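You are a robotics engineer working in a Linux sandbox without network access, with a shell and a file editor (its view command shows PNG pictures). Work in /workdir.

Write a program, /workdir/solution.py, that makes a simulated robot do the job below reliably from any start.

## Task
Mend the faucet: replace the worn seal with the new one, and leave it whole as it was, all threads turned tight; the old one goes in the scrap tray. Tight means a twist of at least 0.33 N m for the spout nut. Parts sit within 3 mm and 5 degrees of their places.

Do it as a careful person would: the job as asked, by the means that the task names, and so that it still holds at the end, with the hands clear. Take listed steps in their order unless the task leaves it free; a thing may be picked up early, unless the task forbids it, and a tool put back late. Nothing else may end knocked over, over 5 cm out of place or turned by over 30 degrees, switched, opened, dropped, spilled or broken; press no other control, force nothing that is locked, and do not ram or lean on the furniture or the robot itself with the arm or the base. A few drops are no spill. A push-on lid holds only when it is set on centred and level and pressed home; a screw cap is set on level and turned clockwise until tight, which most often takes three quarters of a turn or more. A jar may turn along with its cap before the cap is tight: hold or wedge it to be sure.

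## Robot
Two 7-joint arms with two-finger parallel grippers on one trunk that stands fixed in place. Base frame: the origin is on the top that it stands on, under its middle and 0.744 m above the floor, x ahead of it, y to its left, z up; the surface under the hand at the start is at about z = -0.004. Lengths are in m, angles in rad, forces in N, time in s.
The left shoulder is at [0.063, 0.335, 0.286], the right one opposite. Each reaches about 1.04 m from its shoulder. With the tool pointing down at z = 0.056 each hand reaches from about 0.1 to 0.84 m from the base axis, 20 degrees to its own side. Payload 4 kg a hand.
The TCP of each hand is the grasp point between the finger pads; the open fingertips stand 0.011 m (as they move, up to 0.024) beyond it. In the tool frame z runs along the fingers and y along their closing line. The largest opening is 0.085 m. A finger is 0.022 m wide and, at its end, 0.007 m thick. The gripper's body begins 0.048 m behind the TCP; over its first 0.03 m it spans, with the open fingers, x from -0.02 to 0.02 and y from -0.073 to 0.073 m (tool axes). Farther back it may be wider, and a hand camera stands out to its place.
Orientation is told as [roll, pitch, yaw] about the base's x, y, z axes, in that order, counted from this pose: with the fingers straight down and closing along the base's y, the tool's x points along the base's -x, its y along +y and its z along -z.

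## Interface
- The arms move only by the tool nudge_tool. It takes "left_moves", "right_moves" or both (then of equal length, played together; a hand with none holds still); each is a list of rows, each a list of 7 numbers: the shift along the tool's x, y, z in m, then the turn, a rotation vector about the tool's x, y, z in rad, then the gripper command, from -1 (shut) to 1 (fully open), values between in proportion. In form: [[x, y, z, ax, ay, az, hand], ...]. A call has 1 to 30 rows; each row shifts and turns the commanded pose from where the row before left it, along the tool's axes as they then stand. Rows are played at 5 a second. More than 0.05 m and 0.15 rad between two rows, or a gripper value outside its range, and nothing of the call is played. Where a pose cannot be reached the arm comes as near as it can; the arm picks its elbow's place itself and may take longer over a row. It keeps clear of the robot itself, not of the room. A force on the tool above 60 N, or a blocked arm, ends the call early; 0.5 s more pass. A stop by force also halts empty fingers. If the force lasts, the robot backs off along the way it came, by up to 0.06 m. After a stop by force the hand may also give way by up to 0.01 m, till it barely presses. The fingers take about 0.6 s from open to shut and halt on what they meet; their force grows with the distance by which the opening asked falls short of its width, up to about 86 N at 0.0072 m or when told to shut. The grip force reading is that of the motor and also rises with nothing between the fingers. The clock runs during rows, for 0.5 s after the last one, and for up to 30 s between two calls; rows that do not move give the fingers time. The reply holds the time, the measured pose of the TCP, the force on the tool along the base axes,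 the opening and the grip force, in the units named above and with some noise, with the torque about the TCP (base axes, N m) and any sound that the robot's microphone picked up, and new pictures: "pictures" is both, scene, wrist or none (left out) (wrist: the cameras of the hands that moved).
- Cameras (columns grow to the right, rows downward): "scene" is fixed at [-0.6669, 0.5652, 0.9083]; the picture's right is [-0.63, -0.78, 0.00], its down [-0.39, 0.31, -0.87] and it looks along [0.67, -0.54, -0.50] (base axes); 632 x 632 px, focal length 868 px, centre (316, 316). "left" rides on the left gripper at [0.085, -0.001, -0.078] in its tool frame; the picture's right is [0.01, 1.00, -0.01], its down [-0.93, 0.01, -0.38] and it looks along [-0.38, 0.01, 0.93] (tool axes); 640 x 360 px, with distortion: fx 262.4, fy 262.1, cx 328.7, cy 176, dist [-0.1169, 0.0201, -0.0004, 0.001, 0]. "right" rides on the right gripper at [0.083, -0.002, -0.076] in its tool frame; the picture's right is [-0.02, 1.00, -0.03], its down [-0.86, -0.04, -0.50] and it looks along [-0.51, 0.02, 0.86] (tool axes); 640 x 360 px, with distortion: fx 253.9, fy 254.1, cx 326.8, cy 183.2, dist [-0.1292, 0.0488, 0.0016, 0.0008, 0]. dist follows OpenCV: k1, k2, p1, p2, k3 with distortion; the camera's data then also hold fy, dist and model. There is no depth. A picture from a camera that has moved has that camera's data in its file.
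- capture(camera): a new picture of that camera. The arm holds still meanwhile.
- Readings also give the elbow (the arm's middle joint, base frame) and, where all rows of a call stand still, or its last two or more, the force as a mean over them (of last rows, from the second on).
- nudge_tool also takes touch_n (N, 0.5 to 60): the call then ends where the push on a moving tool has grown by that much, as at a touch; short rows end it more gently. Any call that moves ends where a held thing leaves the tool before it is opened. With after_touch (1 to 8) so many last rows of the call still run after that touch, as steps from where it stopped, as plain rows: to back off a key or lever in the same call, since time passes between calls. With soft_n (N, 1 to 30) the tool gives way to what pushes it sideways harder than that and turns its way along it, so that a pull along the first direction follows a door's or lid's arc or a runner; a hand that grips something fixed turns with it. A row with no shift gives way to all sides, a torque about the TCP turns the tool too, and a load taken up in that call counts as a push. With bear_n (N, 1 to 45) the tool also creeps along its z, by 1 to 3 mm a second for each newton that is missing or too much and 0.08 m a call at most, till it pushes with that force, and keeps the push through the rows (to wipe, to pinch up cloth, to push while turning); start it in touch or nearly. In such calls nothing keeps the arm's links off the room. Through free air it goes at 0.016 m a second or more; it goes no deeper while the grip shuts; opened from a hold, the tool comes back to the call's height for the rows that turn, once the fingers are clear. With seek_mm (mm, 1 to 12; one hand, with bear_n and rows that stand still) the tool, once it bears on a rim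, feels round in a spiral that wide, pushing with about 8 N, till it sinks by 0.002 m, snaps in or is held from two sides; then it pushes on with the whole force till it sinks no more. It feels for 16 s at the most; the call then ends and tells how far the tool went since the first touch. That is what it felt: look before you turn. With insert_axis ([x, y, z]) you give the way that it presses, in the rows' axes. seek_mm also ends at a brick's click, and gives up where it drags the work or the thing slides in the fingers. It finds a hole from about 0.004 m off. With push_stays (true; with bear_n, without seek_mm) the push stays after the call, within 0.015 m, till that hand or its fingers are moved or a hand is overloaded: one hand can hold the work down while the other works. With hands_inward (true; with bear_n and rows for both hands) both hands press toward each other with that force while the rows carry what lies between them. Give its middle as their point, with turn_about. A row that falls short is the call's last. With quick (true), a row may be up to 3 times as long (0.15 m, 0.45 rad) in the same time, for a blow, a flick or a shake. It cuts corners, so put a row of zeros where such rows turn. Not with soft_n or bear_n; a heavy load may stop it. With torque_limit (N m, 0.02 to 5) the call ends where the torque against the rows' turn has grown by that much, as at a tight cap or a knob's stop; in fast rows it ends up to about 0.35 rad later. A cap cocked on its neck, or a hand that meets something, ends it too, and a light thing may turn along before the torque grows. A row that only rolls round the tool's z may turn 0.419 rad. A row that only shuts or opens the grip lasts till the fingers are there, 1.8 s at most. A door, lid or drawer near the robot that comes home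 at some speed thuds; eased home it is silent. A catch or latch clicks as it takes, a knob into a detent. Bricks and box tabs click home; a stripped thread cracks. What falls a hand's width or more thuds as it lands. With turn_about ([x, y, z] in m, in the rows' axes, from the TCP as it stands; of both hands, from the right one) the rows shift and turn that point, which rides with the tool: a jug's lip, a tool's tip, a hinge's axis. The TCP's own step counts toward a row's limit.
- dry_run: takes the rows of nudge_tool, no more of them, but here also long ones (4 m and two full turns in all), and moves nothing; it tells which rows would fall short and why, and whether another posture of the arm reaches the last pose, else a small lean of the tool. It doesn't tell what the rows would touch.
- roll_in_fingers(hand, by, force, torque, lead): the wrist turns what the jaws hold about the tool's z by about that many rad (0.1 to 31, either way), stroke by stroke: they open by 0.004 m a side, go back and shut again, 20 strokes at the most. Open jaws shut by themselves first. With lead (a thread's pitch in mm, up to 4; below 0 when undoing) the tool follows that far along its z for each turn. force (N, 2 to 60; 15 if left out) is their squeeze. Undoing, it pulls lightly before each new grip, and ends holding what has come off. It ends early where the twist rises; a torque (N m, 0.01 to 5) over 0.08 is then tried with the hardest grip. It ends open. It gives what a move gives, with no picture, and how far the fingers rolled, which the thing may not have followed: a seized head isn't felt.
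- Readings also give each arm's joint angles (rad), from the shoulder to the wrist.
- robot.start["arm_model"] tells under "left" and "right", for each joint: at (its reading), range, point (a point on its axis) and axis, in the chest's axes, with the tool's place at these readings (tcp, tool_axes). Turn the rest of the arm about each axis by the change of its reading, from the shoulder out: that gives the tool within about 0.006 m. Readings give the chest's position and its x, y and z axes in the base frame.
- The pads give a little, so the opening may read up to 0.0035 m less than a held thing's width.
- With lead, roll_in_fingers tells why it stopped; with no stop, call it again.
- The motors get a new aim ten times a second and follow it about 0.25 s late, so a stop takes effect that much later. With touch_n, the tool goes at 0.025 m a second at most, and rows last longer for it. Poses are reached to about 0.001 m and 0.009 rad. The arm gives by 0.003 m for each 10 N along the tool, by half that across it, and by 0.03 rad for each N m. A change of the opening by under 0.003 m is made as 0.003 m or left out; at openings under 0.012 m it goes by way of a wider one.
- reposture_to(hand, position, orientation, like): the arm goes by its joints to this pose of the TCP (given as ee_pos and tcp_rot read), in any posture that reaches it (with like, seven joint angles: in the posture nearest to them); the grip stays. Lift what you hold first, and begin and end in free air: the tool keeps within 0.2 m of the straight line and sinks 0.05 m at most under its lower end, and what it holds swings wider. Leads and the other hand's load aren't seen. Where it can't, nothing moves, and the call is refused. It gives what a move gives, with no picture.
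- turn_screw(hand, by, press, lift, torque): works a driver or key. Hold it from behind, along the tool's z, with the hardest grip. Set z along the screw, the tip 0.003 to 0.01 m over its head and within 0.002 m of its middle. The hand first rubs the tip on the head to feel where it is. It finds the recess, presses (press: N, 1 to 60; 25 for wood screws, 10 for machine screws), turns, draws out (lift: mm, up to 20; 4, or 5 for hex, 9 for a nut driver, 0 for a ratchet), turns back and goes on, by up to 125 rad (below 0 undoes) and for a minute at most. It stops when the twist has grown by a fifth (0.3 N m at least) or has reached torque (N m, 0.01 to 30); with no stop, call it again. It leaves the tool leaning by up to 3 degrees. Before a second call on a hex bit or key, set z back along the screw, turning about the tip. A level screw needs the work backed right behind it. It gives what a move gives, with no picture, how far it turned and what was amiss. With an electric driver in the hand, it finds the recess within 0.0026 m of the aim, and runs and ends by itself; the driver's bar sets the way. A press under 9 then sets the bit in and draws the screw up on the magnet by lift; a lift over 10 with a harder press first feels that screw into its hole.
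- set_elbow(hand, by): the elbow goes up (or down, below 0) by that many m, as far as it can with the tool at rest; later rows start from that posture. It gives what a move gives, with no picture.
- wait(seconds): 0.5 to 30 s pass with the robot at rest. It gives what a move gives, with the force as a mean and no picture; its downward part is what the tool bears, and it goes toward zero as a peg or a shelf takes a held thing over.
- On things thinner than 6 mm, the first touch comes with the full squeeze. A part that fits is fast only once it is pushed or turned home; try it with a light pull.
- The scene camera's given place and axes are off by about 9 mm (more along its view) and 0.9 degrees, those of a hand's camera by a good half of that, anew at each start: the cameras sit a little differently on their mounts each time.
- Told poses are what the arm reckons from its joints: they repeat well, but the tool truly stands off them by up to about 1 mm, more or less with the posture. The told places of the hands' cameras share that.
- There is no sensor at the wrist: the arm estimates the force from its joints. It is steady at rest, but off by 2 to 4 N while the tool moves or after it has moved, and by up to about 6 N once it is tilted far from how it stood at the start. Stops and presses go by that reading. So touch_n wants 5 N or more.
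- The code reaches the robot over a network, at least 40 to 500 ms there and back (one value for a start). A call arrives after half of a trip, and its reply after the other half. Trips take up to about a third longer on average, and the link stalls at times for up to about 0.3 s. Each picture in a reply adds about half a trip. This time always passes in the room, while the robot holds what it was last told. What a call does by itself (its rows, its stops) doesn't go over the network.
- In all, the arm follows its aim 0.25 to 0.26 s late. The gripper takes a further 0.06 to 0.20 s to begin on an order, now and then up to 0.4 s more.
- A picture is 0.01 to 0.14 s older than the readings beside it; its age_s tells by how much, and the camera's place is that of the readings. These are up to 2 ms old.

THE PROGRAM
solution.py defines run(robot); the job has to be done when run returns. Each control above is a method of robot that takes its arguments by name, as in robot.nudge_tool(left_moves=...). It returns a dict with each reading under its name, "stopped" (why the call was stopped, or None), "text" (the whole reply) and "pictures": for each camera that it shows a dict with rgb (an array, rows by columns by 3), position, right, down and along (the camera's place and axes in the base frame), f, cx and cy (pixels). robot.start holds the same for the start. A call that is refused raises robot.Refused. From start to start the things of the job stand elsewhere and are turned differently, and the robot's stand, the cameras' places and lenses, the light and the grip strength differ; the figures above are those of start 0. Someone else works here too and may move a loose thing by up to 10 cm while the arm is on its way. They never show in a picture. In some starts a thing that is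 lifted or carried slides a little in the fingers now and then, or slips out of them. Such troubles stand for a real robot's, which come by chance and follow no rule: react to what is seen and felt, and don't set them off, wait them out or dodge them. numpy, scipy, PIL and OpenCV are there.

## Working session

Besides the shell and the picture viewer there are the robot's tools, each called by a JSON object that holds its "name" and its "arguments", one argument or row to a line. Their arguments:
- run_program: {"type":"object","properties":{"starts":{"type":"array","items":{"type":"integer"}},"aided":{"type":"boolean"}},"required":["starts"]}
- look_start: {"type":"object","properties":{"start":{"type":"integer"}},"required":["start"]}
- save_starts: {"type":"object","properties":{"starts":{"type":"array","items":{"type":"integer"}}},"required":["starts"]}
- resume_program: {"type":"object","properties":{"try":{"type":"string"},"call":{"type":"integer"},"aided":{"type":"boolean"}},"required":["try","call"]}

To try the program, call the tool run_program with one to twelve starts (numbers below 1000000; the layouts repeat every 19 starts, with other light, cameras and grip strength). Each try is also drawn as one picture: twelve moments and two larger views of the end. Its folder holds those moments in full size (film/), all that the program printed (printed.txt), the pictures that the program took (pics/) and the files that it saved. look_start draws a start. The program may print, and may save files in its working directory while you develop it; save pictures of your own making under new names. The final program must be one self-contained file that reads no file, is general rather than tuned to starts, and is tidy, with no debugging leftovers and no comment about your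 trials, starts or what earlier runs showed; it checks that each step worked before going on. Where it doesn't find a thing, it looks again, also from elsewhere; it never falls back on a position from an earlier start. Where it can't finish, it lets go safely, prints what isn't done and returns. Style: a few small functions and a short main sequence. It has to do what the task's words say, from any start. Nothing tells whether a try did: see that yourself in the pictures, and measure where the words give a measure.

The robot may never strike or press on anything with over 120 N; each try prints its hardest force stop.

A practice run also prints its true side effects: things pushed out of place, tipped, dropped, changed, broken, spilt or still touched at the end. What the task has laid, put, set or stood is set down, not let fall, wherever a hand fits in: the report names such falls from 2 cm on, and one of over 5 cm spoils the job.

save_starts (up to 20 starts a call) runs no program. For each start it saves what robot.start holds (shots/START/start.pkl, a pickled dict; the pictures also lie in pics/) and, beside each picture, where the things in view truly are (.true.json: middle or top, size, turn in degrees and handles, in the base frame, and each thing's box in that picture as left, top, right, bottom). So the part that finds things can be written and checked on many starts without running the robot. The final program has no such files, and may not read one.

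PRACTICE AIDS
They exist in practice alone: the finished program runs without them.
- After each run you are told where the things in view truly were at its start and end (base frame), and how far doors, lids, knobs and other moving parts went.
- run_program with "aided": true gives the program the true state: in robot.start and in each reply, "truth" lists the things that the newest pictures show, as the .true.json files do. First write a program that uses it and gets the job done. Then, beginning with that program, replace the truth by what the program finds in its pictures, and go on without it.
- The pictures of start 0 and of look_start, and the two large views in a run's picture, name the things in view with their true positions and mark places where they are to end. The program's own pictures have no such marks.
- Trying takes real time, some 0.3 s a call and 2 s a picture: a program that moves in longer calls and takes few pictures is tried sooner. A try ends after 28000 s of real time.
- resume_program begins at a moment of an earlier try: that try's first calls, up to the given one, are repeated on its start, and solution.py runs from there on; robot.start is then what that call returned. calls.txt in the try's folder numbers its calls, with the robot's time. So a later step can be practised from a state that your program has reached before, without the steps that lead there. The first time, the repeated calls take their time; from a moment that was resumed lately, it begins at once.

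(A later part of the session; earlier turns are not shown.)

```bash
cd /workdir && cat src/p6_job.py | head -c 29000
```

```text
# ---------------------------------------------------------------- getting to know the site

class Site:
    """What is known of the bench and the faucet, and which hand does what."""

    def __init__(self, robot):
        readings = dict(robot.start)
        self.hand, self.helper = self.hands = [Hand(robot, name, readings) for name in ('right', 'left')]
        self.views = [View(hand, robot.start['pictures'][hand.name]) for hand in self.hands]
        self.places = {}  # of the parts that lie about: place and yaw by name
        self.yaws = {}  # of the hand for each part on the faucet
        self.tried = []  # places where a missing part has been looked for
        self.strokes = 0  # through which the nut stayed on its thread
        self.room = self.foot = self.facing = self.scale = None

    def on_axis(self, height):
        return self.foot + self.scale * height * UP

    def in_slab(self, points):
        return (np.abs((points - self.foot) @ attitude(self.facing)) < SLAB).all(-1)

    def note_place(self, part, place, yaw=0.0):
        self.places[part.name] = place, yaw
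        self.room.posts[part.name] = [place, place + (0.05 if part.lean else 0) * heading(yaw)], 0.03

    def margin(self, hand, p, R, ignoring=()):
        """How far a hand keeps from things and from its joints' ends at one or many places."""
        ease = np.minimum(hand.ease(p, R), hand.ease(p + 0.14 * UP, R))
        gap = (self.room.gaps(p[..., None, :] + HAND_BALLS[:, :3] @ R.T, ignoring) - HAND_BALLS[:, 3]).min(-1)
        return np.minimum(gap, np.where(ease > 0, 0.15 * ease, ease - 1)) + 0.005 * ease

    def roomiest(self, hand, poses, ignoring=()):
        return max(poses, key=lambda pose: self.margin(hand, *pose, ignoring))

    def access(self, hand, part, places):
        """The margin of the best grasp of a part at one or many places."""
        return np.max([self.margin(hand, *grasp(part, places, yaw, part.lean), [part.name]) for yaw in YAWS], axis=0)

    def free_spot(self, radius, *uses):
        """A bare place on the bench, near the faucet, where each of some hands can hold its part."""
        bare = self.room.bare > radius
        spots = self.room.cells[bare, 0] + self.foot[2] * UP
        if not len(spots):
            raise Trouble('no bare place was found on the bench')
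        margins = [self.room.bare[bare] - radius, self.room.gaps(spots) - radius, *(self.access(*use, spots) for use in uses)]
        return spots[(np.min(margins, axis=0).clip(max=0.035) - 0.04 * apart(spots, self.foot)).argmax()]

    def make_way(self, hand):
        """Sends the other hand aside."""
        for other in self.hands:
            if other is not hand and apart(other.p, other.aside[0]) > 0.01:
                other.travel(*other.aside)


def grasp(part, place, yaw, lean=0.0):
    """The hand's pose when it holds a part that rests at a place, level or tipped."""
    R = attitude(yaw, part.pitch + lean)
    return place + np.sin(lean) * part.width / 2 * UP - R @ part.hold, R


def descend(site, hand, poses, height, ignoring=()):
    """Comes down to a height over the roomiest of some poses, feeling the way where room is short; gives that pose's place."""
    p, R = site.roomiest(hand, poses, ignoring)
    hand.travel(p + height * UP, R, warily=site.margin(hand, p + height * UP, R, ignoring) < 0.012)
    return p


def survey(site):
    """Pictures of the bench from both hands, and a try of how hard they grip."""
    for hand in site.hands:
        hand.jaws(0)
        hand.strength = np.clip(hand.read('finger_force'), 35, 90)
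        hand.jaws(0.02)
        hand.unwind()
        site.views.append(hand.look())
    for hand in site.hands:
        for x, y, z in (0.55, 0.22, 0.42), (0.24, 0.12, 0.45):
            hand.travel(np.array([x, y * hand.side, z]), attitude(-hand.side * 90 * DEG), None)
            site.views.append(hand.look())
        hand.travel(*hand.aside, None)
        hand.bench = bench_colour([view for view in site.views if view.hand is hand])


def look_round(hand, place):
    """Pictures of the bench round a place, from high up and from all sides."""
    views = []
    for yaw in bearing(place - hand.shoulder) + np.linspace(-135, 135, 4) * DEG:
        out = place - 0.08 * heading(yaw) - hand.shoulder
        p = hand.shoulder + np.clip(apart(out, 0), 0.33, 0.5) * heading(np.clip(bearing(out), -1.2, 1.2))
        hand.travel(at_height(p, HIGH), attitude(yaw + bearing(p - hand.shoulder) - bearing(place - hand.shoulder)))
        views.append(hand.look())
    return views


def circle(site, hand, dot):
    """Close pictures of the faucet's top from all round."""
    site.make_way(hand)
    stances = [(0, (0.05, -0.07, 0.09)), (25, (0, 0.05, 0.14)), (-25, (0.03, 0, 0.1)),
               (0, (0.03, 0.08, 0.08)), (25, (0, 0, 0.09)), (0, (0.01, 0, 0.06))]
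    views = []
    for k, turn in enumerate(np.linspace(-130, 130, 6) * DEG):
        for pitch, offset in stances[k:] + stances[:k]:
            R = attitude(bearing(hand.shoulder - dot) - hand.side * turn, pitch * DEG)
            if hand.ease(dot - R @ offset, R) > 0.05:
                hand.travel(dot - R @ offset, R, None if views else HIGH)
                views.append(hand.look())
                break
    return views


def find_faucet(site):
    """Finds the red dot on the faucet's axis and the ways that lever and spout point; the hand on the spout's side helps."""
    for dot in dot_candidates(site.views):
        dot, _ = calibrate(site.views, dot, 0.03)
        close = circle(site, site.helper, dot) + circle(site, site.hand, dot)
        site.views += close
        dot, agreeing = calibrate(site.views, dot, 0.02)
        if sum(view in agreeing for view in close) > len(close) / 2:
            site.facing, spout = rod_bearing(site.views, dot, HANDLE), rod_bearing(site.views, dot, TUBE)
            site.yaws = {LEVER: site.facing, SPOUT: spout}
            site.helper, site.hand = sorted(site.hands, key=lambda hand: abs(wrap(bearing(hand.shoulder - dot) - spout)))
            return dot
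    raise Trouble('the faucet was not found')


def map_bench(site, dot):
    """Finds the new seal and maps what stands on the bench."""
    site.make_way(site.hand)
    site.views += look_round(site.hand, next(blue_rings(site.views)))
    seal, foot = at_height(next(blue_rings(site.views)), 0), at_height(dot, 0)
    site.foot = foot
    site.room = room = Room(site.views, site.in_slab)
    lever, spout = heading(site.facing), heading(site.yaws[SPOUT])
    for out in 0, 0.04 * lever, 0.06 * spout, 0.12 * spout:
        room.clear_above(foot + out + 0.045 * UP, 0.075)
    room.posts['arms'] = [at_height(hand.shoulder, 0.6) for hand in site.hands], 0.07
    room.posts['column'] = [foot + 0.17 * UP], 0.035
    room.posts[SPOUT.name] = [foot + out * spout + 0.12 * UP for out in (0.06, 0.11, 0.15)], 0.035
    room.posts[LEVER.name] = [foot + 0.06 * lever + 0.19 * UP], 0.03
    room.clear_above(seal - CELL * UP, 0.04)
    site.note_place(NEW_SEAL, seal)


def feel_bench(site, dot):
    """Feels the bench's height, which with the dot's height tells the faucet's size."""
    hand = site.hand
    site.make_way(hand)
    spot = site.free_spot(0.04, (hand, RING))
    descend(site, hand, [grasp(RING, spot, yaw) for yaw in YAWS], 0.035)
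    site.foot[2] = hand.sink(0, step=0.002, slack=0.04) - fingertip(hand.read('finger_gap'))
    site.scale = (dot[2] - site.foot[2]) / DOT_Z
    site.places[NEW_SEAL.name][0][2] = site.foot[2]
    if abs(site.foot[2]) > 0.02:
        raise Trouble('the bench was not felt where it was seen')


# ---------------------------------------------------------------- looking for parts

def likeness(site, view, part, grid, step):
    """How much each point of a grid on the bench looks like the place under a part's top."""
    if part is LEVER:
        return 3 * dot_likeness(view, grid + site.scale * TIPPED_DOT_Z * UP, step).clip(0)
    return ring_likeness(view.sample(grid + site.scale * part.height * UP), step, site.scale * np.array(part.rims), part.blues)


def note_sighting(site, views, part, spot):
    yaw = rod_bearing(views, spot + site.scale * TIPPED_DOT_Z * UP, TIPPED_HANDLE) if part is LEVER else 0.0
    site.note_place(part, spot - site.scale * part.height * np.sin(part.lean) * heading(yaw), yaw)


def spot_of(site, part):
    """The place on the bench under the middle of a part's top."""
    place, yaw = site.places[part.name]
    return place + site.scale * part.height * np.sin(part.lean) * heading(yaw)


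def sight(site, hand, part):
    """Takes a close look at where a part should lie; tells whether it is there, and notes its exact place."""
    view, spot = hand.look(), spot_of(site, part)
    grid = level_grid(spot, 0.05, 0.0005)
    score = likeness(site, view, part, grid, 0.0005) * (apart(grid, spot) < 0.02)
    best = peak(blur(score, 2))
    if seen := score[best] > 0.43 and apart(grid[best], spot) < 0.016:
        note_sighting(site, [view], part, grid[best])
    return seen


def search(site, hand, part):
    """Notes the likeliest place of a missing part, on the bench or on the faucet's slab, that has not been tried."""
    if part is SPOUT:
        raise Trouble('the spout was lost')
    views = look_round(hand, site.places.get(part.name, [site.foot])[0])
    site.room.carve(views)
    grid = level_grid(at_height(BENCH, site.foot[2]), 0.66, 0.0015)
    grid[site.in_slab(grid), 2] += site.scale * SLAB[2]
    votes = sum(cv2.dilate(likeness(site, view, part, grid, 0.0015).clip(0, 1), disc(2)) ** 2 for view in views)
    for other in [site.foot, *site.tried, *(place for name, (place, _) in site.places.items() if name != part.name)]:
        votes[apart(grid, other) < 0.012] = 0
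    note_sighting(site, views, part, grid[peak(blur(votes, 1))])


# ---------------------------------------------------------------- taking parts

def straddle(site, hand, part, p, spare=0.02):
    """Lowers the open fingers round a part; tells whether they got all the way down."""
    hand.jaws(site.scale * part.width + spare)
    hand.line(at_height(p, min(hand.p[2], p[2] + 0.03)))
    return hand.sink(p[2], 10, 0.004, 0.003) < 0.004


def check_hold(site, hand, part):
    if hand.read('finger_force') < 1.5 or part.force and abs(hand.read('finger_gap') - site.scale * part.width) > 0.004:
        raise Astray(f'the {part.name} is not in the fingers')


def grip(site, hand, part):
    hand.jaws(site.scale * part.width - (0.0085 * part.force / hand.strength or 0.01))
    check_hold(site, hand, part)
    hand.load = part


def cradle(hand, gap, detour):
    """Sets the fingers to a gap at which a seal is held, yet slides on the column; they need a run-up for each try."""
    for _ in range(5):
        if abs(hand.jaws(gap) - gap) < 0.00055:
            return
        hand.jaws(gap + detour)
    hand.jaws(gap)


def tamp(site, hand, seal, p):
    """Pushes a seal down onto its seat with the fingertips, which also tells that it is there."""
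    hand.jaws(0.83 * site.scale * seal.width)
    short = hand.sink(p[2] - 0.003, 7, 0.005, 0.018)
    hand.line(hand.p + 0.005 * UP)
    if not 0.005 < short < 0.018:
        raise Astray(f'the {seal.name} is not on its seat')


def over_faucet(site, hand, part):
    """Brings the hand over the faucet's stem; gives its place when the part is on its seat."""
    if part not in site.yaws:
        poses = [grasp(part, site.on_axis(part.seat), yaw) for yaw in YAWS]
        site.yaws[part] = angles(site.roomiest(hand, poses, ['column', SPOUT.name, NEW_SEAL.name])[1])[0]
    hand.travel(*grasp(part, site.on_axis(OVER_STEM + 0.035), site.yaws[part]))
    return grasp(part, site.on_axis(part.seat), site.yaws[part])[0]


def lift_off(site, hand, part):
    """Draws a held part up over the stem. The robot may take a light hold for a loss, so the check comes at the top."""
    start, top = hand.p, grasp(part, site.on_axis(OVER_STEM + 0.005), 0)[0][2]
    for z, step in (start[2] + 0.024, 0.004), (top, 0.007), (top, 0.007):
        with suppress(Astray):
            hand.line(at_height(start, z), step)
    grip(site, hand, part)


def pull_off(site, hand, part):
    """Takes a pushed-on or loose part off the faucet."""
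    p = over_faucet(site, hand, part)
    if part.force:
        straddle(site, hand, part, p, 0.05 if part is SPOUT else 0.018)
        grip(site, hand, part)
    else:
        tamp(site, hand, part, p)
        straddle(site, hand, part, p, 0.01)
        pinched = hand.jaws(0.89 * site.scale * part.width)
        hand.jaws(pinched + 0.007)
        cradle(hand, pinched + 0.00075, 0.007)
        hand.load = part
    lift_off(site, hand, part)


def hover(site, hand, part):
    """Brings the open hand over a part that lies about."""
    place, yaw = site.places[part.name]
    descend(site, hand, [grasp(part, place, yaw, part.lean) for yaw in ([yaw] if part.lean else YAWS)], 0.06, [part.name])


def pick_up(site, hand, part):
    """Picks a part up after a close look, from a second side if the first does not show it."""
    hand.jaws(0.085)
    site.tried.append(spot := spot_of(site, part))
    if site.access(hand, part, spot) < -0.05:
        raise Astray(f'the {part.name} is out of reach')
    hover(site, hand, part)
    if not sight(site, hand, part):
        descend(site, hand, [(spot + 0.13 * UP, attitude(angles(hand.R)[0] + turn)) for turn in YAWS[9:28]], 0)
        if not sight(site, hand, part):
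            raise Astray(f'the {part.name} was not found')
        hover(site, hand, part)
    site.tried.clear()
    place, yaw = site.places[part.name]
    p, R = grasp(part, place, yaw if part.lean else angles(hand.R)[0], part.lean)
    hand.travel(p + 0.04 * UP, R, None)
    if not straddle(site, hand, part, p) or sight(site, hand, part) and apart(site.places[part.name][0], place) > 0.003:
        raise Astray(f'the {part.name} is not between the fingers')
    grip(site, hand, part)
    hand.line(hand.p + 0.04 * UP)


def pitched(part, pitch):
    """The part as it is held with the hand at another pitch."""
    return part._replace(pitch=pitch, hold=(-0.0155 * np.sin(pitch), 0, max(part.hold[2], 0.0232)))


def lay_out(site, hand, part):
    """Moves a part into the open, with either hand at any pitch, unless this hand can get at it."""
    place, _ = site.places[part.name]
    uses = [(arm, pitched(part, pitch * DEG - part.lean)) for pitch in (0, -18, 18, -35, 35) for arm in site.hands if not arm.load]
    arm, hold = max(uses, key=lambda use: min(site.access(*use, place), 0.015))
    if site.access(hand, part, place) < min(0.004, site.access(arm, hold, place)):
        move(site, arm, hold, partial(lay_aside, later=[(hand, part)]))
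        site.make_way(hand)


def keep_room(site, hand, part):
    """Keeps other parts from being laid where the hand will be when it picks this one up."""
    p, R = site.roomiest(hand, [grasp(part, spot_of(site, part), yaw) for yaw in YAWS], [part.name])
    for *centre, radius in HAND_BALLS[HAND_BALLS[:, 2] > -0.1]:
        site.room.reserve(p + R @ centre, radius)


def take(site, hand, part):
    if part.name in site.places:
        lay_out(site, hand, part)
        pick_up(site, hand, part)
    elif part is NUT:
        unscrew(site, hand)
    else:
        pull_off(site, hand, part)
    site.places.pop(part.name, None)
    site.room.posts.pop(part.name, None)


# ---------------------------------------------------------------- putting parts

def let_go(site, hand, part, rise, spare=0.012):
    hand.jaws(site.scale * part.width + spare)
    hand.load = None
    hand.line(hand.p + rise * UP)


def lay_aside(site, hand, part, later=()):
    """Sets a held part down on a bare place of the bench; it is let go only once the bench bears it."""
    for _ in range(3):
        spot = site.free_spot(0.07 if part.lean else 0.04, (hand, part), *later)
        p = descend(site, hand, [grasp(part, spot, yaw, part.lean) for yaw in YAWS], 0.035)
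        short = hand.sink(p[2] - 0.007)
        check_hold(site, hand, part)
        if 0.002 < short < 0.021:
            let_go(site, hand, part, 0.06)
            return site.note_place(part, spot, angles(hand.R)[0])
        site.room.reserve(spot, 0.04)
    raise Trouble(f'no place was found for the {part.name}')


def hold_aside(site, hand, part):
    hand.travel(*hand.aside)
    check_hold(site, hand, part)


def scrap(site, hand, seal):
    """Lays the worn seal in the tray, with the fingers opening along its length."""
    tray, floor = find_tray(site.views), site.foot
    for _ in range(4):
        if tray:
            floor = at_height(tray[0], site.foot[2] + 0.003)
            site.room.clear_above(floor + 0.02 * UP, 0.055)
            yaws = tray[1] + YAWS[np.abs(np.sin(YAWS)) > 0.75]
            p = descend(site, hand, [grasp(seal, floor + 0.02 * UP, yaw, lean * DEG) for yaw in yaws for lean in (14, 24)], 0.07)
            if (tray := find_tray([hand.look()])) and apart(tray[0], floor) < 0.015:
                break
        tray = find_tray(look_round(hand, floor))
    else:
        raise Trouble('the scrap tray was not found')
    hand.line(p + at_height(tray[0] - floor, 0.02))
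    short = hand.sink(p[2] - 0.024, slack=0.018)
    check_hold(site, hand, seal)
    if short > 0.018:
        raise Trouble('the worn seal does not go into the scrap tray')
    let_go(site, hand, seal, 0.06, 0.005)
    site.note_place(seal, floor := at_height(tray[0], floor[2]))
    if not 0.4 < np.mean(tint(hand.look().sample(level_grid(floor, 0.034, 0.002)))[..., 0] > RED) < 0.92:
        raise Astray('the worn seal is not in the scrap tray')


def slip_on(site, hand, seal):
    """Slides the new seal down the column, and eases the hold where it binds."""
    site.yaws[seal] = site.yaws[WORN_SEAL]
    p = over_faucet(site, hand, seal)
    hand.line(p + site.scale * 0.112 * UP)
    cradle(hand, 0.933 * site.scale * seal.width, -0.006)
    for _ in range(5):
        if hand.sink(p[2], 7, 0.004, 1) < 0.006:
            break
        if hand.read('finger_force') > 8:
            cradle(hand, hand.read('finger_gap') + 0.0005, -0.006)
    let_go(site, hand, seal, 0.018)
    tamp(site, hand, seal, p)


def lower_onto(site, hand, part, proud=0.0):
    """Lowers a held part down the faucet's axis until it rests that much over its seat; feels for the way where it catches."""
    p = over_faucet(site, hand, part)
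    hand.line(p + site.scale * (OVER_STEM - part.seat) * UP)
    for allowed in 0.004, 0.009, 0.012, 0.012:
        if hand.sink(p[2] + proud - 0.005, slack=1) < allowed + 0.005:
            return check_hold(site, hand, part)
        check_hold(site, hand, part)
        hand.play([(hand.p, hand.R)] * 3, bear_n=10, seek_mm=5)
        hand.p, hand.R = hand.measured()
    raise Trouble(f'the {part.name} does not go down')


def put_on(site, hand, part):
    lower_onto(site, hand, part)
    let_go(site, hand, part, 0.045)


def press_on(site, hand, part):
    """Sets a push fit on and presses it home with the fingertips."""
    hand.heard = ''
    put_on(site, hand, part)
    top = site.on_axis(part.seat + part.height) + fingertip(hand.jaws(sum(part.rims) - 0.007)) * UP
    hand.line(top + 0.02 * UP)
    for force in 46, 54:
        hand.sink(top[2] - 0.035, force, 0.0015, 1)
        hand.line(hand.p + 0.01 * UP)
        if 'snap' in hand.heard:
            return
    if hand.sink(top[2]) > 0.003:
        raise Astray(f'the {part.name} is not home')


def fit_lever(site, hand, lever):
    """Presses the lever on and checks that it points as it did."""
    site.yaws[lever] = site.facing
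    press_on(site, hand, lever)
    dot = site.on_axis(DOT_Z)
    site.yaws[lever] = rod_bearing(circle(site, hand, dot), dot, HANDLE)
    if abs(wrap(site.yaws[lever] - site.facing)) > 2.5 * DEG:
        raise Astray('the lever sits askew')


# ---------------------------------------------------------------- the nut

def full_stroke(site):
    """The yaws between which the hand can turn over the faucet."""
    return bearing(site.foot - site.hand.shoulder) + np.array([42, 318]) * DEG


def short_stroke(site):
    """The yaws between which the hand's camera stays away from the spout."""
    first, last = full_stroke(site)
    over = first + (site.yaws[SPOUT] + np.pi - first + 42 * DEG) % (2 * np.pi) - 42 * DEG
    return max((first, over - 65 * DEG), (over + 65 * DEG, last), key=np.diff)


def turn_nut(hand, angle):
    if stop := hand.play(hand.helix(angle, hand.p - angle * LEAD * UP)):
        raise Trouble(stop)


def new_grip(site, hand, angle, rise):
    """Lets go of the nut, which has risen that far from its seat, and takes it again with the hand turned."""
    hand.jaws(site.scale * NUT.width + 0.011)
    hand.fly(hand.helix(angle, grasp(NUT, site.on_axis(NUT.seat) + rise * UP, 0)[0]))
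    grip(site, hand, NUT)


def comes_along(hand):
    """Tugs lightly at what is held."""
    start, before = hand.p, hand.measured()[0]
    hand.play(hand.straight(start + 0.005 * UP, 0.003))
    free = hand.measured()[0][2] - before[2] > 0.003
    if not free:
        hand.play([(start, hand.R)])
    return free


def unscrew(site, hand):
    """Turns the nut off its thread and counts the strokes."""
    site.yaws[NUT], last = full_stroke(site)
    stroke = last - site.yaws[NUT]
    straddle(site, hand, NUT, over_faucet(site, hand, NUT) + site.strokes * stroke * LEAD * UP, 0.012)
    grip(site, hand, NUT)
    while site.strokes < 20:
        turn_nut(hand, -stroke)
        if comes_along(hand):
            return lift_off(site, hand, NUT)
        site.strokes += 1
        new_grip(site, hand, stroke, site.strokes * stroke * LEAD)
    raise Trouble('the spout nut does not come off')


def steady_spout(site, helper):
    """The helping hand keeps the spout pointing as it did, since the nut drags it along."""
    yaw = site.yaws[SPOUT]
    p = site.on_axis(0.146) + site.scale * 0.125 * heading(yaw)
    poses = [(p, attitude(yaw + np.pi, pitch * DEG, roll * DEG)) for pitch in (-20, -30) for roll in (0, -15, 15)]
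    helper.jaws(0.06)
    helper.travel(p + 0.045 * UP, site.roomiest(helper, poses, ['column'])[1])
    straddle(site, helper, SPOUT, p, 0.04)
    helper.jaws(site.scale * SPOUT.width + 0.001)


def tighten(site, hand):
    """Turns the nut step by step until the twist is twice what is asked, since it is only read roughly."""
    left = stroke = np.ptp(short_stroke(site))
    torque = 0
    for _ in range(150):
        angle = 0.25 if torque < 0.25 else 0.08
        if angle > left:
            new_grip(site, hand, left - stroke, 0.001)
            left = stroke
        turn_nut(hand, angle)
        left -= angle
        torque = hand.read('ft_torque')[2]
        if torque > 0.7:
            return
    raise Trouble('the spout nut does not get tight')


def screw_on(site, hand, nut):
    """Sets the nut on its thread, lets it settle, runs it down and tightens it."""
    site.yaws[nut], last = full_stroke(site)
    stroke = last - site.yaws[nut]
    lower_onto(site, hand, nut, 0.0095)
    for left in range(site.strokes + 1, 2, -1):
        new_grip(site, hand, -stroke, left * stroke * LEAD)
        hand.play([(hand.p - 0.001 * UP, hand.R)])
        turn_nut(hand, stroke)
    new_grip(site, hand, site.yaws[nut] - short_stroke(site)[1], 0.002)
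    steady_spout(site, site.helper)
    tighten(site, hand)
    let_go(site, hand, nut, 0.07)
    let_go(site, site.helper, SPOUT, 0.05)
    site.make_way(hand)


# ---------------------------------------------------------------- the job

def rise_clear(site, hand):
    """Draws a hand that is at the faucet straight up over its top."""
    if site.scale and apart(hand.p, site.foot) < 0.1 and hand.p[2] < 0.24:
        hand.line(at_height(hand.p, 0.24), 0.02)


def recover(site, hand, part, was_held):
    """Finds out where a part has got to. One lost over the stem most likely slid down the faucet, so that is tried first."""
    place = at_height(hand.p + hand.R @ part.hold, site.foot[2])
    if hand.load and apart(place, site.foot) > 0.02:
        site.note_place(part, place)
    let_go(site, hand, part, 0.01, 0.018)
    rise_clear(site, hand)
    if part.name in site.places or not was_held:
        search(site, hand, part)


def move(site, hand, part, put):
    """Takes a part from where it is and puts it somewhere; if it goes astray, it is looked for and taken again."""
    for _ in range(7):
        site.make_way(hand)
        taken = False
        try:
            if not hand.load:
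                take(site, hand, part)
            taken = True
            put(site, hand, part)
            return rise_clear(site, hand)
        except Astray:
            recover(site, hand, part, taken or hand.load)
    raise Trouble(f'the {part.name} has gone astray')


def give_up(site, hand):
    """Sets down what a hand holds, unless the faucet bears it, and takes the hand out of the way."""
    if hand.load:
        underside = hand.p + hand.R @ hand.load.hold
        if apart(underside, site.foot) > 0.02 or underside[2] > site.on_axis(OVER_STEM - 0.012)[2]:
            lay_aside(site, hand, hand.load)
    hand.jaws(hand.read('finger_gap') + 0.012)
    rise_clear(site, hand)
    hand.travel(*hand.aside)


def mend(site):
    survey(site)
    dot = find_faucet(site)
    map_bench(site, dot)
    feel_bench(site, dot)
    hand, helper = site.hand, site.helper
    nearer = min(site.hands, key=lambda arm: apart(arm.shoulder, dot))  # a stretched arm is too weak for the push fits
    keep_room(site, hand, NEW_SEAL)
    move(site, nearer, LEVER, lay_aside)
    move(site, nearer, DOME, lay_aside)
    lay_out(site, hand, NEW_SEAL)
    keep_room(site, hand, NEW_SEAL)
    move(site, hand, NUT, lay_aside)
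    move(site, hand, RING, lay_aside)
    move(site, helper, SPOUT, hold_aside)
    move(site, hand, WORN_SEAL, scrap)
    move(site, hand, NEW_SEAL, slip_on)
    move(site, helper, SPOUT, put_on)
    move(site, hand, RING, put_on)
    move(site, hand, NUT, screw_on)
    move(site, nearer, DOME, press_on)
    move(site, nearer, LEVER, fit_lever)
    nearer.travel(*nearer.aside)


def run(robot):
    site = Site(robot)
    try:
        mend(site)
    except (Trouble, robot.Refused) as trouble:
        for hand in sorted(site.hands, key=lambda hand: -apart(hand.p, hand.aside[0])):
            with suppress(Trouble, robot.Refused):
                give_up(site, hand)
        print(f'The faucet is not mended: {trouble}. Parts that are off it: {", ".join(site.places) or "none"}.')
```

```bash
cd /workdir && cat src/p2_view.py src/p3_find.py src/p4_room.py src/p5_parts.py
```

```text
# ---------------------------------------------------------------- pictures

class View:
    """A hand camera's picture and where it was taken from."""

    def __init__(self, hand, picture):
        self.hand, self.rgb = hand, picture['rgb'].astype(np.float32)
        self.focal = np.array([picture['f'], picture.get('fy', picture['f'])])
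        self.middle = np.array([picture['cx'], picture['cy']])
        self.lens = picture.get('dist', np.zeros(5))
        self.told = np.array(picture['position']), np.column_stack([picture[k] for k in ('right', 'down', 'along')])

    def camera(self):
        place, axes = self.told
        return place + axes @ self.hand.mount[:3], axes @ Rotation.from_rotvec(self.hand.mount[3:]).as_matrix()

    def project(self, points):
        """Pixels of points; far outside the picture for points that the lens does not take in."""
        place, axes = self.camera()
        x, y, z = np.moveaxis((points - place) @ axes, -1, 0)
        x, y = x / np.maximum(z, 1e-4), y / np.maximum(z, 1e-4)
        k1, k2, p1, p2, k3 = self.lens
        r2 = x * x + y * y
        gain = 1 + r2 * (k1 + r2 * (k2 + r2 * k3)) + 2 * (p1 * y + p2 * x)
        pixels = np.stack([x * gain + p2 * r2, y * gain + p1 * r2], -1) * self.focal + self.middle
        seen = (r2 < 6) & (1 + r2 * (3 * k1 + r2 * (5 * k2 + 7 * r2 * k3)) > 0.2)
        return np.where(seen[..., None], pixels, -9999)

    def sample(self, points, image=None):
        """The picture's values at a grid of points, NaN outside the picture."""
        pixels = self.project(points).astype(np.float32)
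        return cv2.remap(self.rgb if image is None else image, pixels, None, cv2.INTER_LINEAR, borderValue=[np.nan] * 4)


def level_grid(centre, half, step):
    """A square of points round centre; the first index runs along x, the second along y."""
    ticks = np.arange(-round(half / step), round(half / step) + 1) * step
    return centre + np.stack([*np.meshgrid(ticks, ticks, indexing='ij'), np.zeros((len(ticks),) * 2)], -1)


def tint(rgb):
    """Log ratios of red and of blue to green, which shading hardly changes."""
    logs = np.log(rgb + 8)
    return logs[..., ::2] - logs[..., 1:2]


def disc(outer, inner=-1.0):
    """A round or ring-shaped mask, radii in cells."""
    ticks = np.arange(-int(outer), int(outer) + 1)
    radius = np.hypot(ticks, ticks[:, None])
    return ((radius <= outer) & (radius > inner)).astype(np.uint8)


def blur(image, cells):
    return cv2.GaussianBlur(image, (0, 0), cells)


def peak(score):
    return np.unravel_index(np.nanargmax(score), score.shape)


def best_places(grid, votes):
    for _ in range(3):
        place = grid[peak(votes)]
        best_places.votes = votes.max()
        yield place
        votes[apart(grid, place) < 0.05] = 0


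# ---------------------------------------------------------------- finding the faucet

def dot_likeness(view, grid, step):
    """How much each point of a level grid looks like the lever's red dot on its grey hub."""
    red, blue = np.moveaxis(np.nan_to_num(tint(view.sample(grid))), -1, 0)
    coloured = blur(np.maximum(red, np.abs(blue) - 0.1), 0.0015 / step)
    return blur(red, 0.0015 / step) - cv2.dilate(coloured, disc(0.009 / step, 0.007 / step))


def dot_candidates(views):
    """Places where most pictures agree on a red dot at the lever's height, best first."""
    grid = level_grid(at_height(BENCH, 0.192), 0.5, 0.0015)
    votes = sum(blur(cv2.dilate(dot_likeness(v, grid, 0.0015).clip(0.1, 0.4) - 0.1, disc(10)), 5) for v in views)
    return best_places(grid, votes)


def red_dot(view, near, reach):
    """Where a picture shows the red dot, level with a point and within reach of it, or None."""
    grid = level_grid(near, reach + 0.01, 0.0005)
    likeness = dot_likeness(view, grid, 0.0005) * (apart(grid, near) < reach)
    if likeness.max() < 0.15:
        return None
    centre = grid[peak(likeness)]
    for _ in range(2):
        patch = level_grid(centre, 0.007, 0.00025)
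        rgb = view.sample(patch)
        red = rgb[..., 0] - rgb[..., 1]
        red -= np.median(red[disc(28, 23) > 0])
        weight = (red / np.median(red[disc(28, 8) < disc(28)]) - 0.2).clip(0, 0.6) * disc(28)
        if not weight.sum() > 0:
            return None
        centre = np.tensordot(weight, patch) / weight.sum()
    return centre


def calibrate(views, dot, reach):
    """Fits the dot's place and the cameras' true seats on the hands; gives the dot and the views that agree."""
    seen = [(view, view.project(place)) for view in views if (place := red_dot(view, dot, reach)) is not None]
    hands = list(dict.fromkeys(view.hand for view in views))

    def misses(x):
        for hand, mount in zip(hands, x[3:].reshape(-1, 6)):
            hand.mount = mount * ([0.004] * 3 + [0.007] * 3)
        return [(view.project(dot + 0.02 * x[:3]) - pixel) / 0.5 for view, pixel in seen]

    fit = optimize.least_squares(lambda x: np.concatenate([np.arcsinh(np.ravel(misses(x)) / 2) * 2, x]), np.zeros(3 + 6 * len(hands)))
    calibrate.m = misses(fit.x)
    return dot + 0.02 * fit.x[:3], [view for (view, _), miss in zip(seen, misses(fit.x)) if np.linalg.norm(miss) < 5]


def rod_likeness(view, roots, ends, radius):
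    """How clearly the picture shows both sides of each of some straight rods."""
    line = roots[:, None] + (ends - roots)[:, None] * np.linspace(0, 1, 24)[:, None]
    across = np.cross((ends - roots)[:, None], line - view.camera()[0])
    across /= np.linalg.norm(across, axis=-1, keepdims=True)
    sides = []
    for side in across, -across:
        step = view.sample(line + (radius + 0.001) * side) - view.sample(line + (radius - 0.001) * side)
        sides.append(np.linalg.norm(step.reshape(len(line), 3, 8, 3).mean(2), axis=-1))
    return np.nan_to_num((sides[0] * sides[1]) ** 0.25).mean(1)


def rod_bearing(views, dot, rod, scale=0.97):
    """The direction in which the lever or the spout leaves the faucet's axis."""
    (near, low), (far, high), radius = rod
    bearings = np.arange(0, 360, 0.25) * DEG
    out = np.array([heading(b) for b in bearings])
    roots, ends = (dot + scale * (r * out + z * UP) for r, z in ((near, low), (far, high)))
    score = ndimage.gaussian_filter1d(sum(rod_likeness(v, roots, ends, scale * radius) for v in views), 4, mode='wrap')
    rod_bearing.score = score
    return bearings[score.argmax()]


# ---------------------------------------------------------------- free space

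def bench_colour(views):
    """The commonest warm colour in one camera's pictures of the bench."""
    rgb = np.concatenate([v.sample(level_grid(0.7 * BENCH, 0.3, 0.006), blur(v.rgb, 1.5)).reshape(-1, 3) for v in views])
    rgb = rgb[np.isfinite(rgb[:, 0])]
    tints = tint(rgb)
    counts, reds, blues = np.histogram2d(*tints[tints @ [1, -1] > 0.12].T, bins=120, range=[[-0.6, 0.6], [-0.9, 0.3]])
    i, j = peak(blur(counts, 2))
    rgb = rgb[np.linalg.norm(tints - [reds[i], blues[j]], axis=1) < 0.06]
    return np.median(rgb / (rgb[:, 1:2] + 1), axis=0) * (np.median(rgb[:, 1]) + 1)


def bare_bench(view):
    """1 where the picture shows a wide, smooth stretch of the bench's colour."""
    smooth = blur(view.rgb, 1.2)
    light = np.log((smooth[..., 1] + 8) / (view.hand.bench[1] + 8))
    alike = (np.linalg.norm(tint(smooth) - tint(view.hand.bench), axis=-1) < 0.1) & (np.abs(light + 0.1) < 0.7)
    even = cv2.morphologyEx(light, cv2.MORPH_GRADIENT, disc(2)) < 0.2
    _, labels, stats, _ = cv2.connectedComponentsWithStats(cv2.erode((alike & even).astype(np.uint8), disc(1.5)))
    return ((labels > 0) & (stats[labels, cv2.CC_STAT_AREA] > 5000)).astype(np.float32)


class Room:
    """What is in the way: the bulk that no line of sight to the bench has cut through, and known things as round-topped posts."""

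    def __init__(self, views, known):
        self.cells = np.stack(np.mgrid[-0.3:1.0:CELL, -0.9:0.9:CELL, 0:0.305:CELL], -1)
        self.known = known(self.cells)
        self.bulk = np.ones_like(self.known)
        self.posts = {}
        floors = self.carve(views)
        agreed = (floors > 0.9).sum(0) >= np.maximum(3, 0.4 * np.isfinite(floors).sum(0))
        self.bare = ndimage.distance_transform_edt(agreed) * CELL

    def carve(self, views):
        """Clears the lines of sight of some pictures; gives what each shows of the bare bench."""
        floors = []
        for view in views:
            bare = view.sample(self.cells.reshape(len(self.cells), -1, 3), bare_bench(view)).reshape(self.bulk.shape)
            self.bulk &= ~(bare > 0.9)
            floors.append(bare[..., 0])
        for level in range(1, self.bulk.shape[2]):
            below = self.bulk[..., level - 1]
            self.bulk[..., level] &= below if level % 2 else ndimage.binary_dilation(below)
        self.measure()
        return np.array(floors)

    def measure(self):
        solid = self.bulk | self.known
        self.space = (ndimage.distance_transform_edt(~solid) - ndimage.distance_transform_edt(solid)) * CELL

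    def clear_above(self, place, radius):
        self.bulk[(apart(self.cells, place) < radius) & (self.cells[..., 2] > place[2])] = False
        self.measure()

    def reserve(self, place, radius):
        self.bare = np.minimum(self.bare, apart(self.cells[..., 0, :], place) - radius)

    def gaps(self, points, ignoring=()):
        """How much room there is round each point."""
        flat = points.reshape(-1, 3)
        room = ndimage.map_coordinates(self.space, ((flat - self.cells[0, 0, 0]) / CELL).T, order=1, mode='nearest')
        over = flat[:, 2] - self.cells[0, 0, -1, 2]
        room = np.where(over > 0, np.hypot(room.clip(0), over), room)
        for name, (tops, radii) in self.posts.items():
            if name not in ignoring:
                tops = np.array(tops)
                distance = np.hypot(cdist(flat[:, :2], tops[:, :2]), (flat[:, 2:] - tops[:, 2]).clip(0))
                room = np.minimum(room, (distance - radii).min(1))
        return room.reshape(points.shape[:-1])


# ---------------------------------------------------------------- finding loose things

def mean_over(image, mask):
    return cv2.filter2D(image, -1, mask / mask.sum())


def rim_likeness(rgb, step, rims):
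    """How clearly each point of a picture on a level grid is the middle of round edges with these radii."""
    along_x, along_y = np.gradient(blur(np.log(rgb + 20), 0.0005 / step), step, axis=(0, 1))
    edges = np.nan_to_num(((along_x + 1j * along_y) ** 2).sum(-1))
    edges /= np.abs(edges) ** 0.75 + 1
    spokes = level_grid(0, 0.03, step) @ [1, 1j, 0]
    bands = [np.exp(-((np.abs(spokes) - radius) / 0.001) ** 2) for radius in rims]
    fits = [signal.fftconvolve(edges, band / band.sum() * np.exp(-2j * np.angle(spokes)), 'same').real.clip(0) for band in bands]
    return np.prod(fits, axis=0) ** (1 / len(rims)) / 25


def ring_likeness(rgb, step, rims, blues):
    """The likeness of two rims that have the right colour between them."""
    blue = mean_over(np.nan_to_num(tint(rgb)[..., 1]), disc(rims[1] / step, rims[0] / step))
    return rim_likeness(rgb, step, rims) * (blues[0] < blue) * (blue < blues[1])


def red_rectangles(view):
    """Middles and long directions of the tray-sized red patches in a picture."""
    grid = level_grid(BENCH + 0.015 * UP, 0.66, 0.003)
    mask = cv2.morphologyEx((tint(view.sample(grid))[..., 0] > RED).astype(np.uint8), cv2.MORPH_CLOSE, disc(2))
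    for contour in cv2.findContours(mask, cv2.RETR_EXTERNAL, cv2.CHAIN_APPROX_SIMPLE)[0]:
        (column, row), sides, angle = cv2.minAreaRect(contour)
        short, long = 0.003 * np.sort(sides)
        if 0.06 < short < 0.115 and 0.08 < long < 0.14 and cv2.contourArea(cv2.convexHull(contour)) > 0.84 * np.prod(sides):
            yield grid[round(row), round(column)], (90 * (sides[0] > sides[1]) - angle) * DEG


def find_tray(views):
    """The middle and long direction of the red rectangle that most pictures agree on, or None."""
    seen = np.array([[*place, angle] for view in views for place, angle in red_rectangles(view)])
    if not len(seen):
        return None
    seen = seen[max(cdist(seen[:, :2], seen[:, :2]) < 0.015, key=sum)]
    return np.median(seen[:, :3], axis=0), np.angle(np.exp(2j * seen[:, 3]).sum()) / 2


def blue_rings(views):
    """Places where most pictures agree on a blue ring on the bench, best first."""
    grid = level_grid(BENCH + 0.004 * UP, 0.66, 0.002)
    votes = 0
    for view in views:
        blue = (tint(view.sample(grid)) @ [-1, 1] > 0.45).astype(np.float32)
        hole, band, round_it = (mean_over(blue, mask) for mask in (disc(5), disc(13, 9), disc(20, 17)))
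        votes += cv2.dilate((band - hole - round_it).clip(0) ** 2, disc(3))
    return best_places(grid, blur(votes, 2))
```

```bash
cd /workdir; ls; ls dev; cat dev/build.sh; cat dev/ed.py
```

```text
__pycache__
dev
old
pics
runs
shots
solution.py
src
start0
v
belief.py
build.sh
cheat.py
dbg.py
ds.py
e1.py
e10.py
e11.py
e12.py
e13.py
e14.py
e15.py
e16.py
e2.py
e3.py
e4.py
e5.py
e6.py
e7.py
e8.py
e9.py
ed.py
events.py
lg.sh
lib0.py
mont.py
pr.sh
res.py
s1.py
st.py
state.py
t1.py
t10.py
t11.py
t12.py
t2.py
t3.py
t4.py
t5.py
t6.py
t7.py
t8.py
t9.py
tight.py
vw.py
#!/bin/bash
# usage: dev/build.sh [extra files]  -> solution.py with the logging wrapper
cd /workdir && cat src/p*.py dev/dbg.py "$@" > solution.py && python3 -m py_compile solution.py && wc -l solution.py
def sub(path, a, b, new):
    s = open(path).read()
    i = s.index(a); j = s.index(b, i) if b else len(s)
    open(path, 'w').write(s[:i] + new + s[j:])
def rep(path, old, new, n=1):
    s = open(path).read()
    assert old in s, old
    open(path, 'w').write(s.replace(old, new) if n == 0 else s.replace(old, new, n))
B, HD, VW, F, RM, FP, J = ('/workdir/src/' + n for n in ('p0_base.py', 'p1_hand.py', 'p2_view.py', 'p3_find.py', 'p4_room.py', 'p5_parts.py', 'p6_job.py'))
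```

```bash
cd /workdir && cat dev/t12.py; cat dev/spy.py 2>/dev/null | head -150; cat dev/state.py; cat dev/st.py | head -c 3000
```

```text
exec(open('/workdir/dev/ds.py').read())
def ring_middle(view, near, reach, rims, rises=(0,)):
    grids = np.array([level_grid(near + rise * UP, 0.04, 0.0003) for rise in rises])
    score = np.array([rim_likeness(view.sample(grid), 0.0003, rims) for grid in grids]) * (apart(grids, near) < reach)
    return grids[peak(score)], score.max(), score[peak(score)[0]]
ims=[]
for n,V,T,H,st in runs(*sys.argv[1:]):
    s=st['scale']
    for v in V:
        p,R=v.pose
        if abs(angles(R)[1])>0.15 or p[2]<0.2 or 'spout' not in v.truth or np.linalg.norm(v.truth['spout']['centre']-p)>0.04: continue
        t=v.truth['spout']; c=np.array(t['centre']); out=heading(t['yaw']*DEG); th=t['tilt']*DEG
        ax=np.cos(th)*UP+np.sin(th)*out; o=np.cos(th)*out-np.sin(th)*UP
        tb=c-s*0.0735*o-s*(0.1135-0.074)*ax; tt=tb+s*0.056*ax
        f=lambda x:(R.T@(x-p)*1e3).round(1)
        print(n,'true top',f(tt),'bottom',f(tb),'tilt',t['tilt'])
        for rims in (0.0187,0.025),:
            top,a,A=ring_middle(v,p+R@SPOUT.hold+s*0.056*UP,0.014,s*np.array(rims),np.arange(-0.008,0.0081,0.001))
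            bot,b,B=ring_middle(v,top-s*0.053*UP,0.01,s*np.array([0.0188]))
            print('        top',f(top),'bottom',f(bot),'%.2f %.2f'%(a,b),'tilt %.1f'%((f(bot)-f(top))[0]/56/s/DEG))
            ims+= [cv2.resize(A[80:-80,80:-80]*250,(200,200)),cv2.resize(B[80:-80,80:-80]*400,(200,200))]
mont(ims,8,'v/a.png')
        
for n,V,T,H,st in runs(*sys.argv[1:]):
    s=st['scale']
    for v in V[1:]:
        if abs(angles(v.pose[1])[1])>0.15: continue
        print(*['%.4f %s %.2f;'%(r,((c-st['foot'])[:2]*1e3).round(1),a) for r in (0.011,0.012,0.013) for c,a,A in [ring_middle(v,st['foot']+0.169*s*UP,0.004,[s*r])]])
# state.py RUNDIR CALL -> dev/st.py
import pickle, sys, numpy as np
D = pickle.load(open(f'/workdir/runs/{sys.argv[1]}/calls.pkl', 'rb')); st = D['state']
def plain(x): return {k: plain(v) for k, v in x.items()} if isinstance(x, dict) else np.array(x).tolist()
st['opening'] = {}; st['strength'] = {}
for c in D['calls']:
    if c['n'] <= int(sys.argv[2]) and c['name'] == 'nudge_tool':
        st['opening'][c['hand']] = (c['kw'][c['hand'] + '_moves'][-1][6] + 1) * 0.0425
        st['strength'].setdefault(c['hand'], c['reply'][c['hand'] + '_finger_force'])
open('/workdir/dev/st.py', 'w').write(f'STATE = {plain(st)!r}\n' + open('/workdir/dev/res.py').read())
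STATE = {'foot': [0.29977262627557083, -0.013483999591044193, -0.004985462467016297], 'scale': 0.9838917203547958, 'yaws': {'faucet lever': 6.19591884457987, 'spout': 1.2304571226560024, 'trim dome': 0.0, 'spout nut': 1.655527158778416, 'slip ring': -2.0943951023931957, 'worn seal': -0.5235987755982994, 'new seal': -0.5235987755982994}, 'mounts': {'right': [-0.0025354246359464874, 0.0006087930231712835, 0.0007806919945027601, 0.0031904688748020946, 0.0003562146141502782, 0.005293928723752893], 'left': [0.000997314475773831, 0.002415106001297059, 0.0005033802879952332, -0.0036244966357339083, 0.002019729003836824, -0.00496645697275108]}, 'bench': {'right': [178.26290893554688, 153.76046752929688, 112.66065216064453], 'left': [179.7786102294922, 149.2744140625, 109.87199401855469]}, 'work': 'right', 'opening': {'right': 0.06355450000000001, 'left': 0.0}, 'strength': {'right': 32.6, 'left': 32.3}}
def resumed(robot, run=None):
    """A site rebuilt from an earlier try's saved state."""
    site = Site.__new__(Site); SPY.site = site
    readings = dict(robot.start)
    site.hands = [Hand(robot, name, readings) for name in ('right', 'left')]
    st = STATE
    site.hand, site.helper = sorted(site.hands, key=lambda h: h.name != st['work'])
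    site.foot, site.scale = np.array(st['foot']), st['scale']
    site.yaws = {p: st['yaws'][p.name] for p in (LEVER, DOME, NUT, RING, SPOUT, WORN_SEAL, NEW_SEAL) if p.name in st['yaws']}
    site.facing = site.yaws[LEVER]; site.places = {}; site.tried = []; site.strokes = 8
    for h in site.hands:
        h.mount = np.array(st['mounts'][h.name]); h.bench = np.array(st['bench'][h.name]); h.opening = st['opening'][h.name]; h.strength = st['strength'][h.name]
    return site
```

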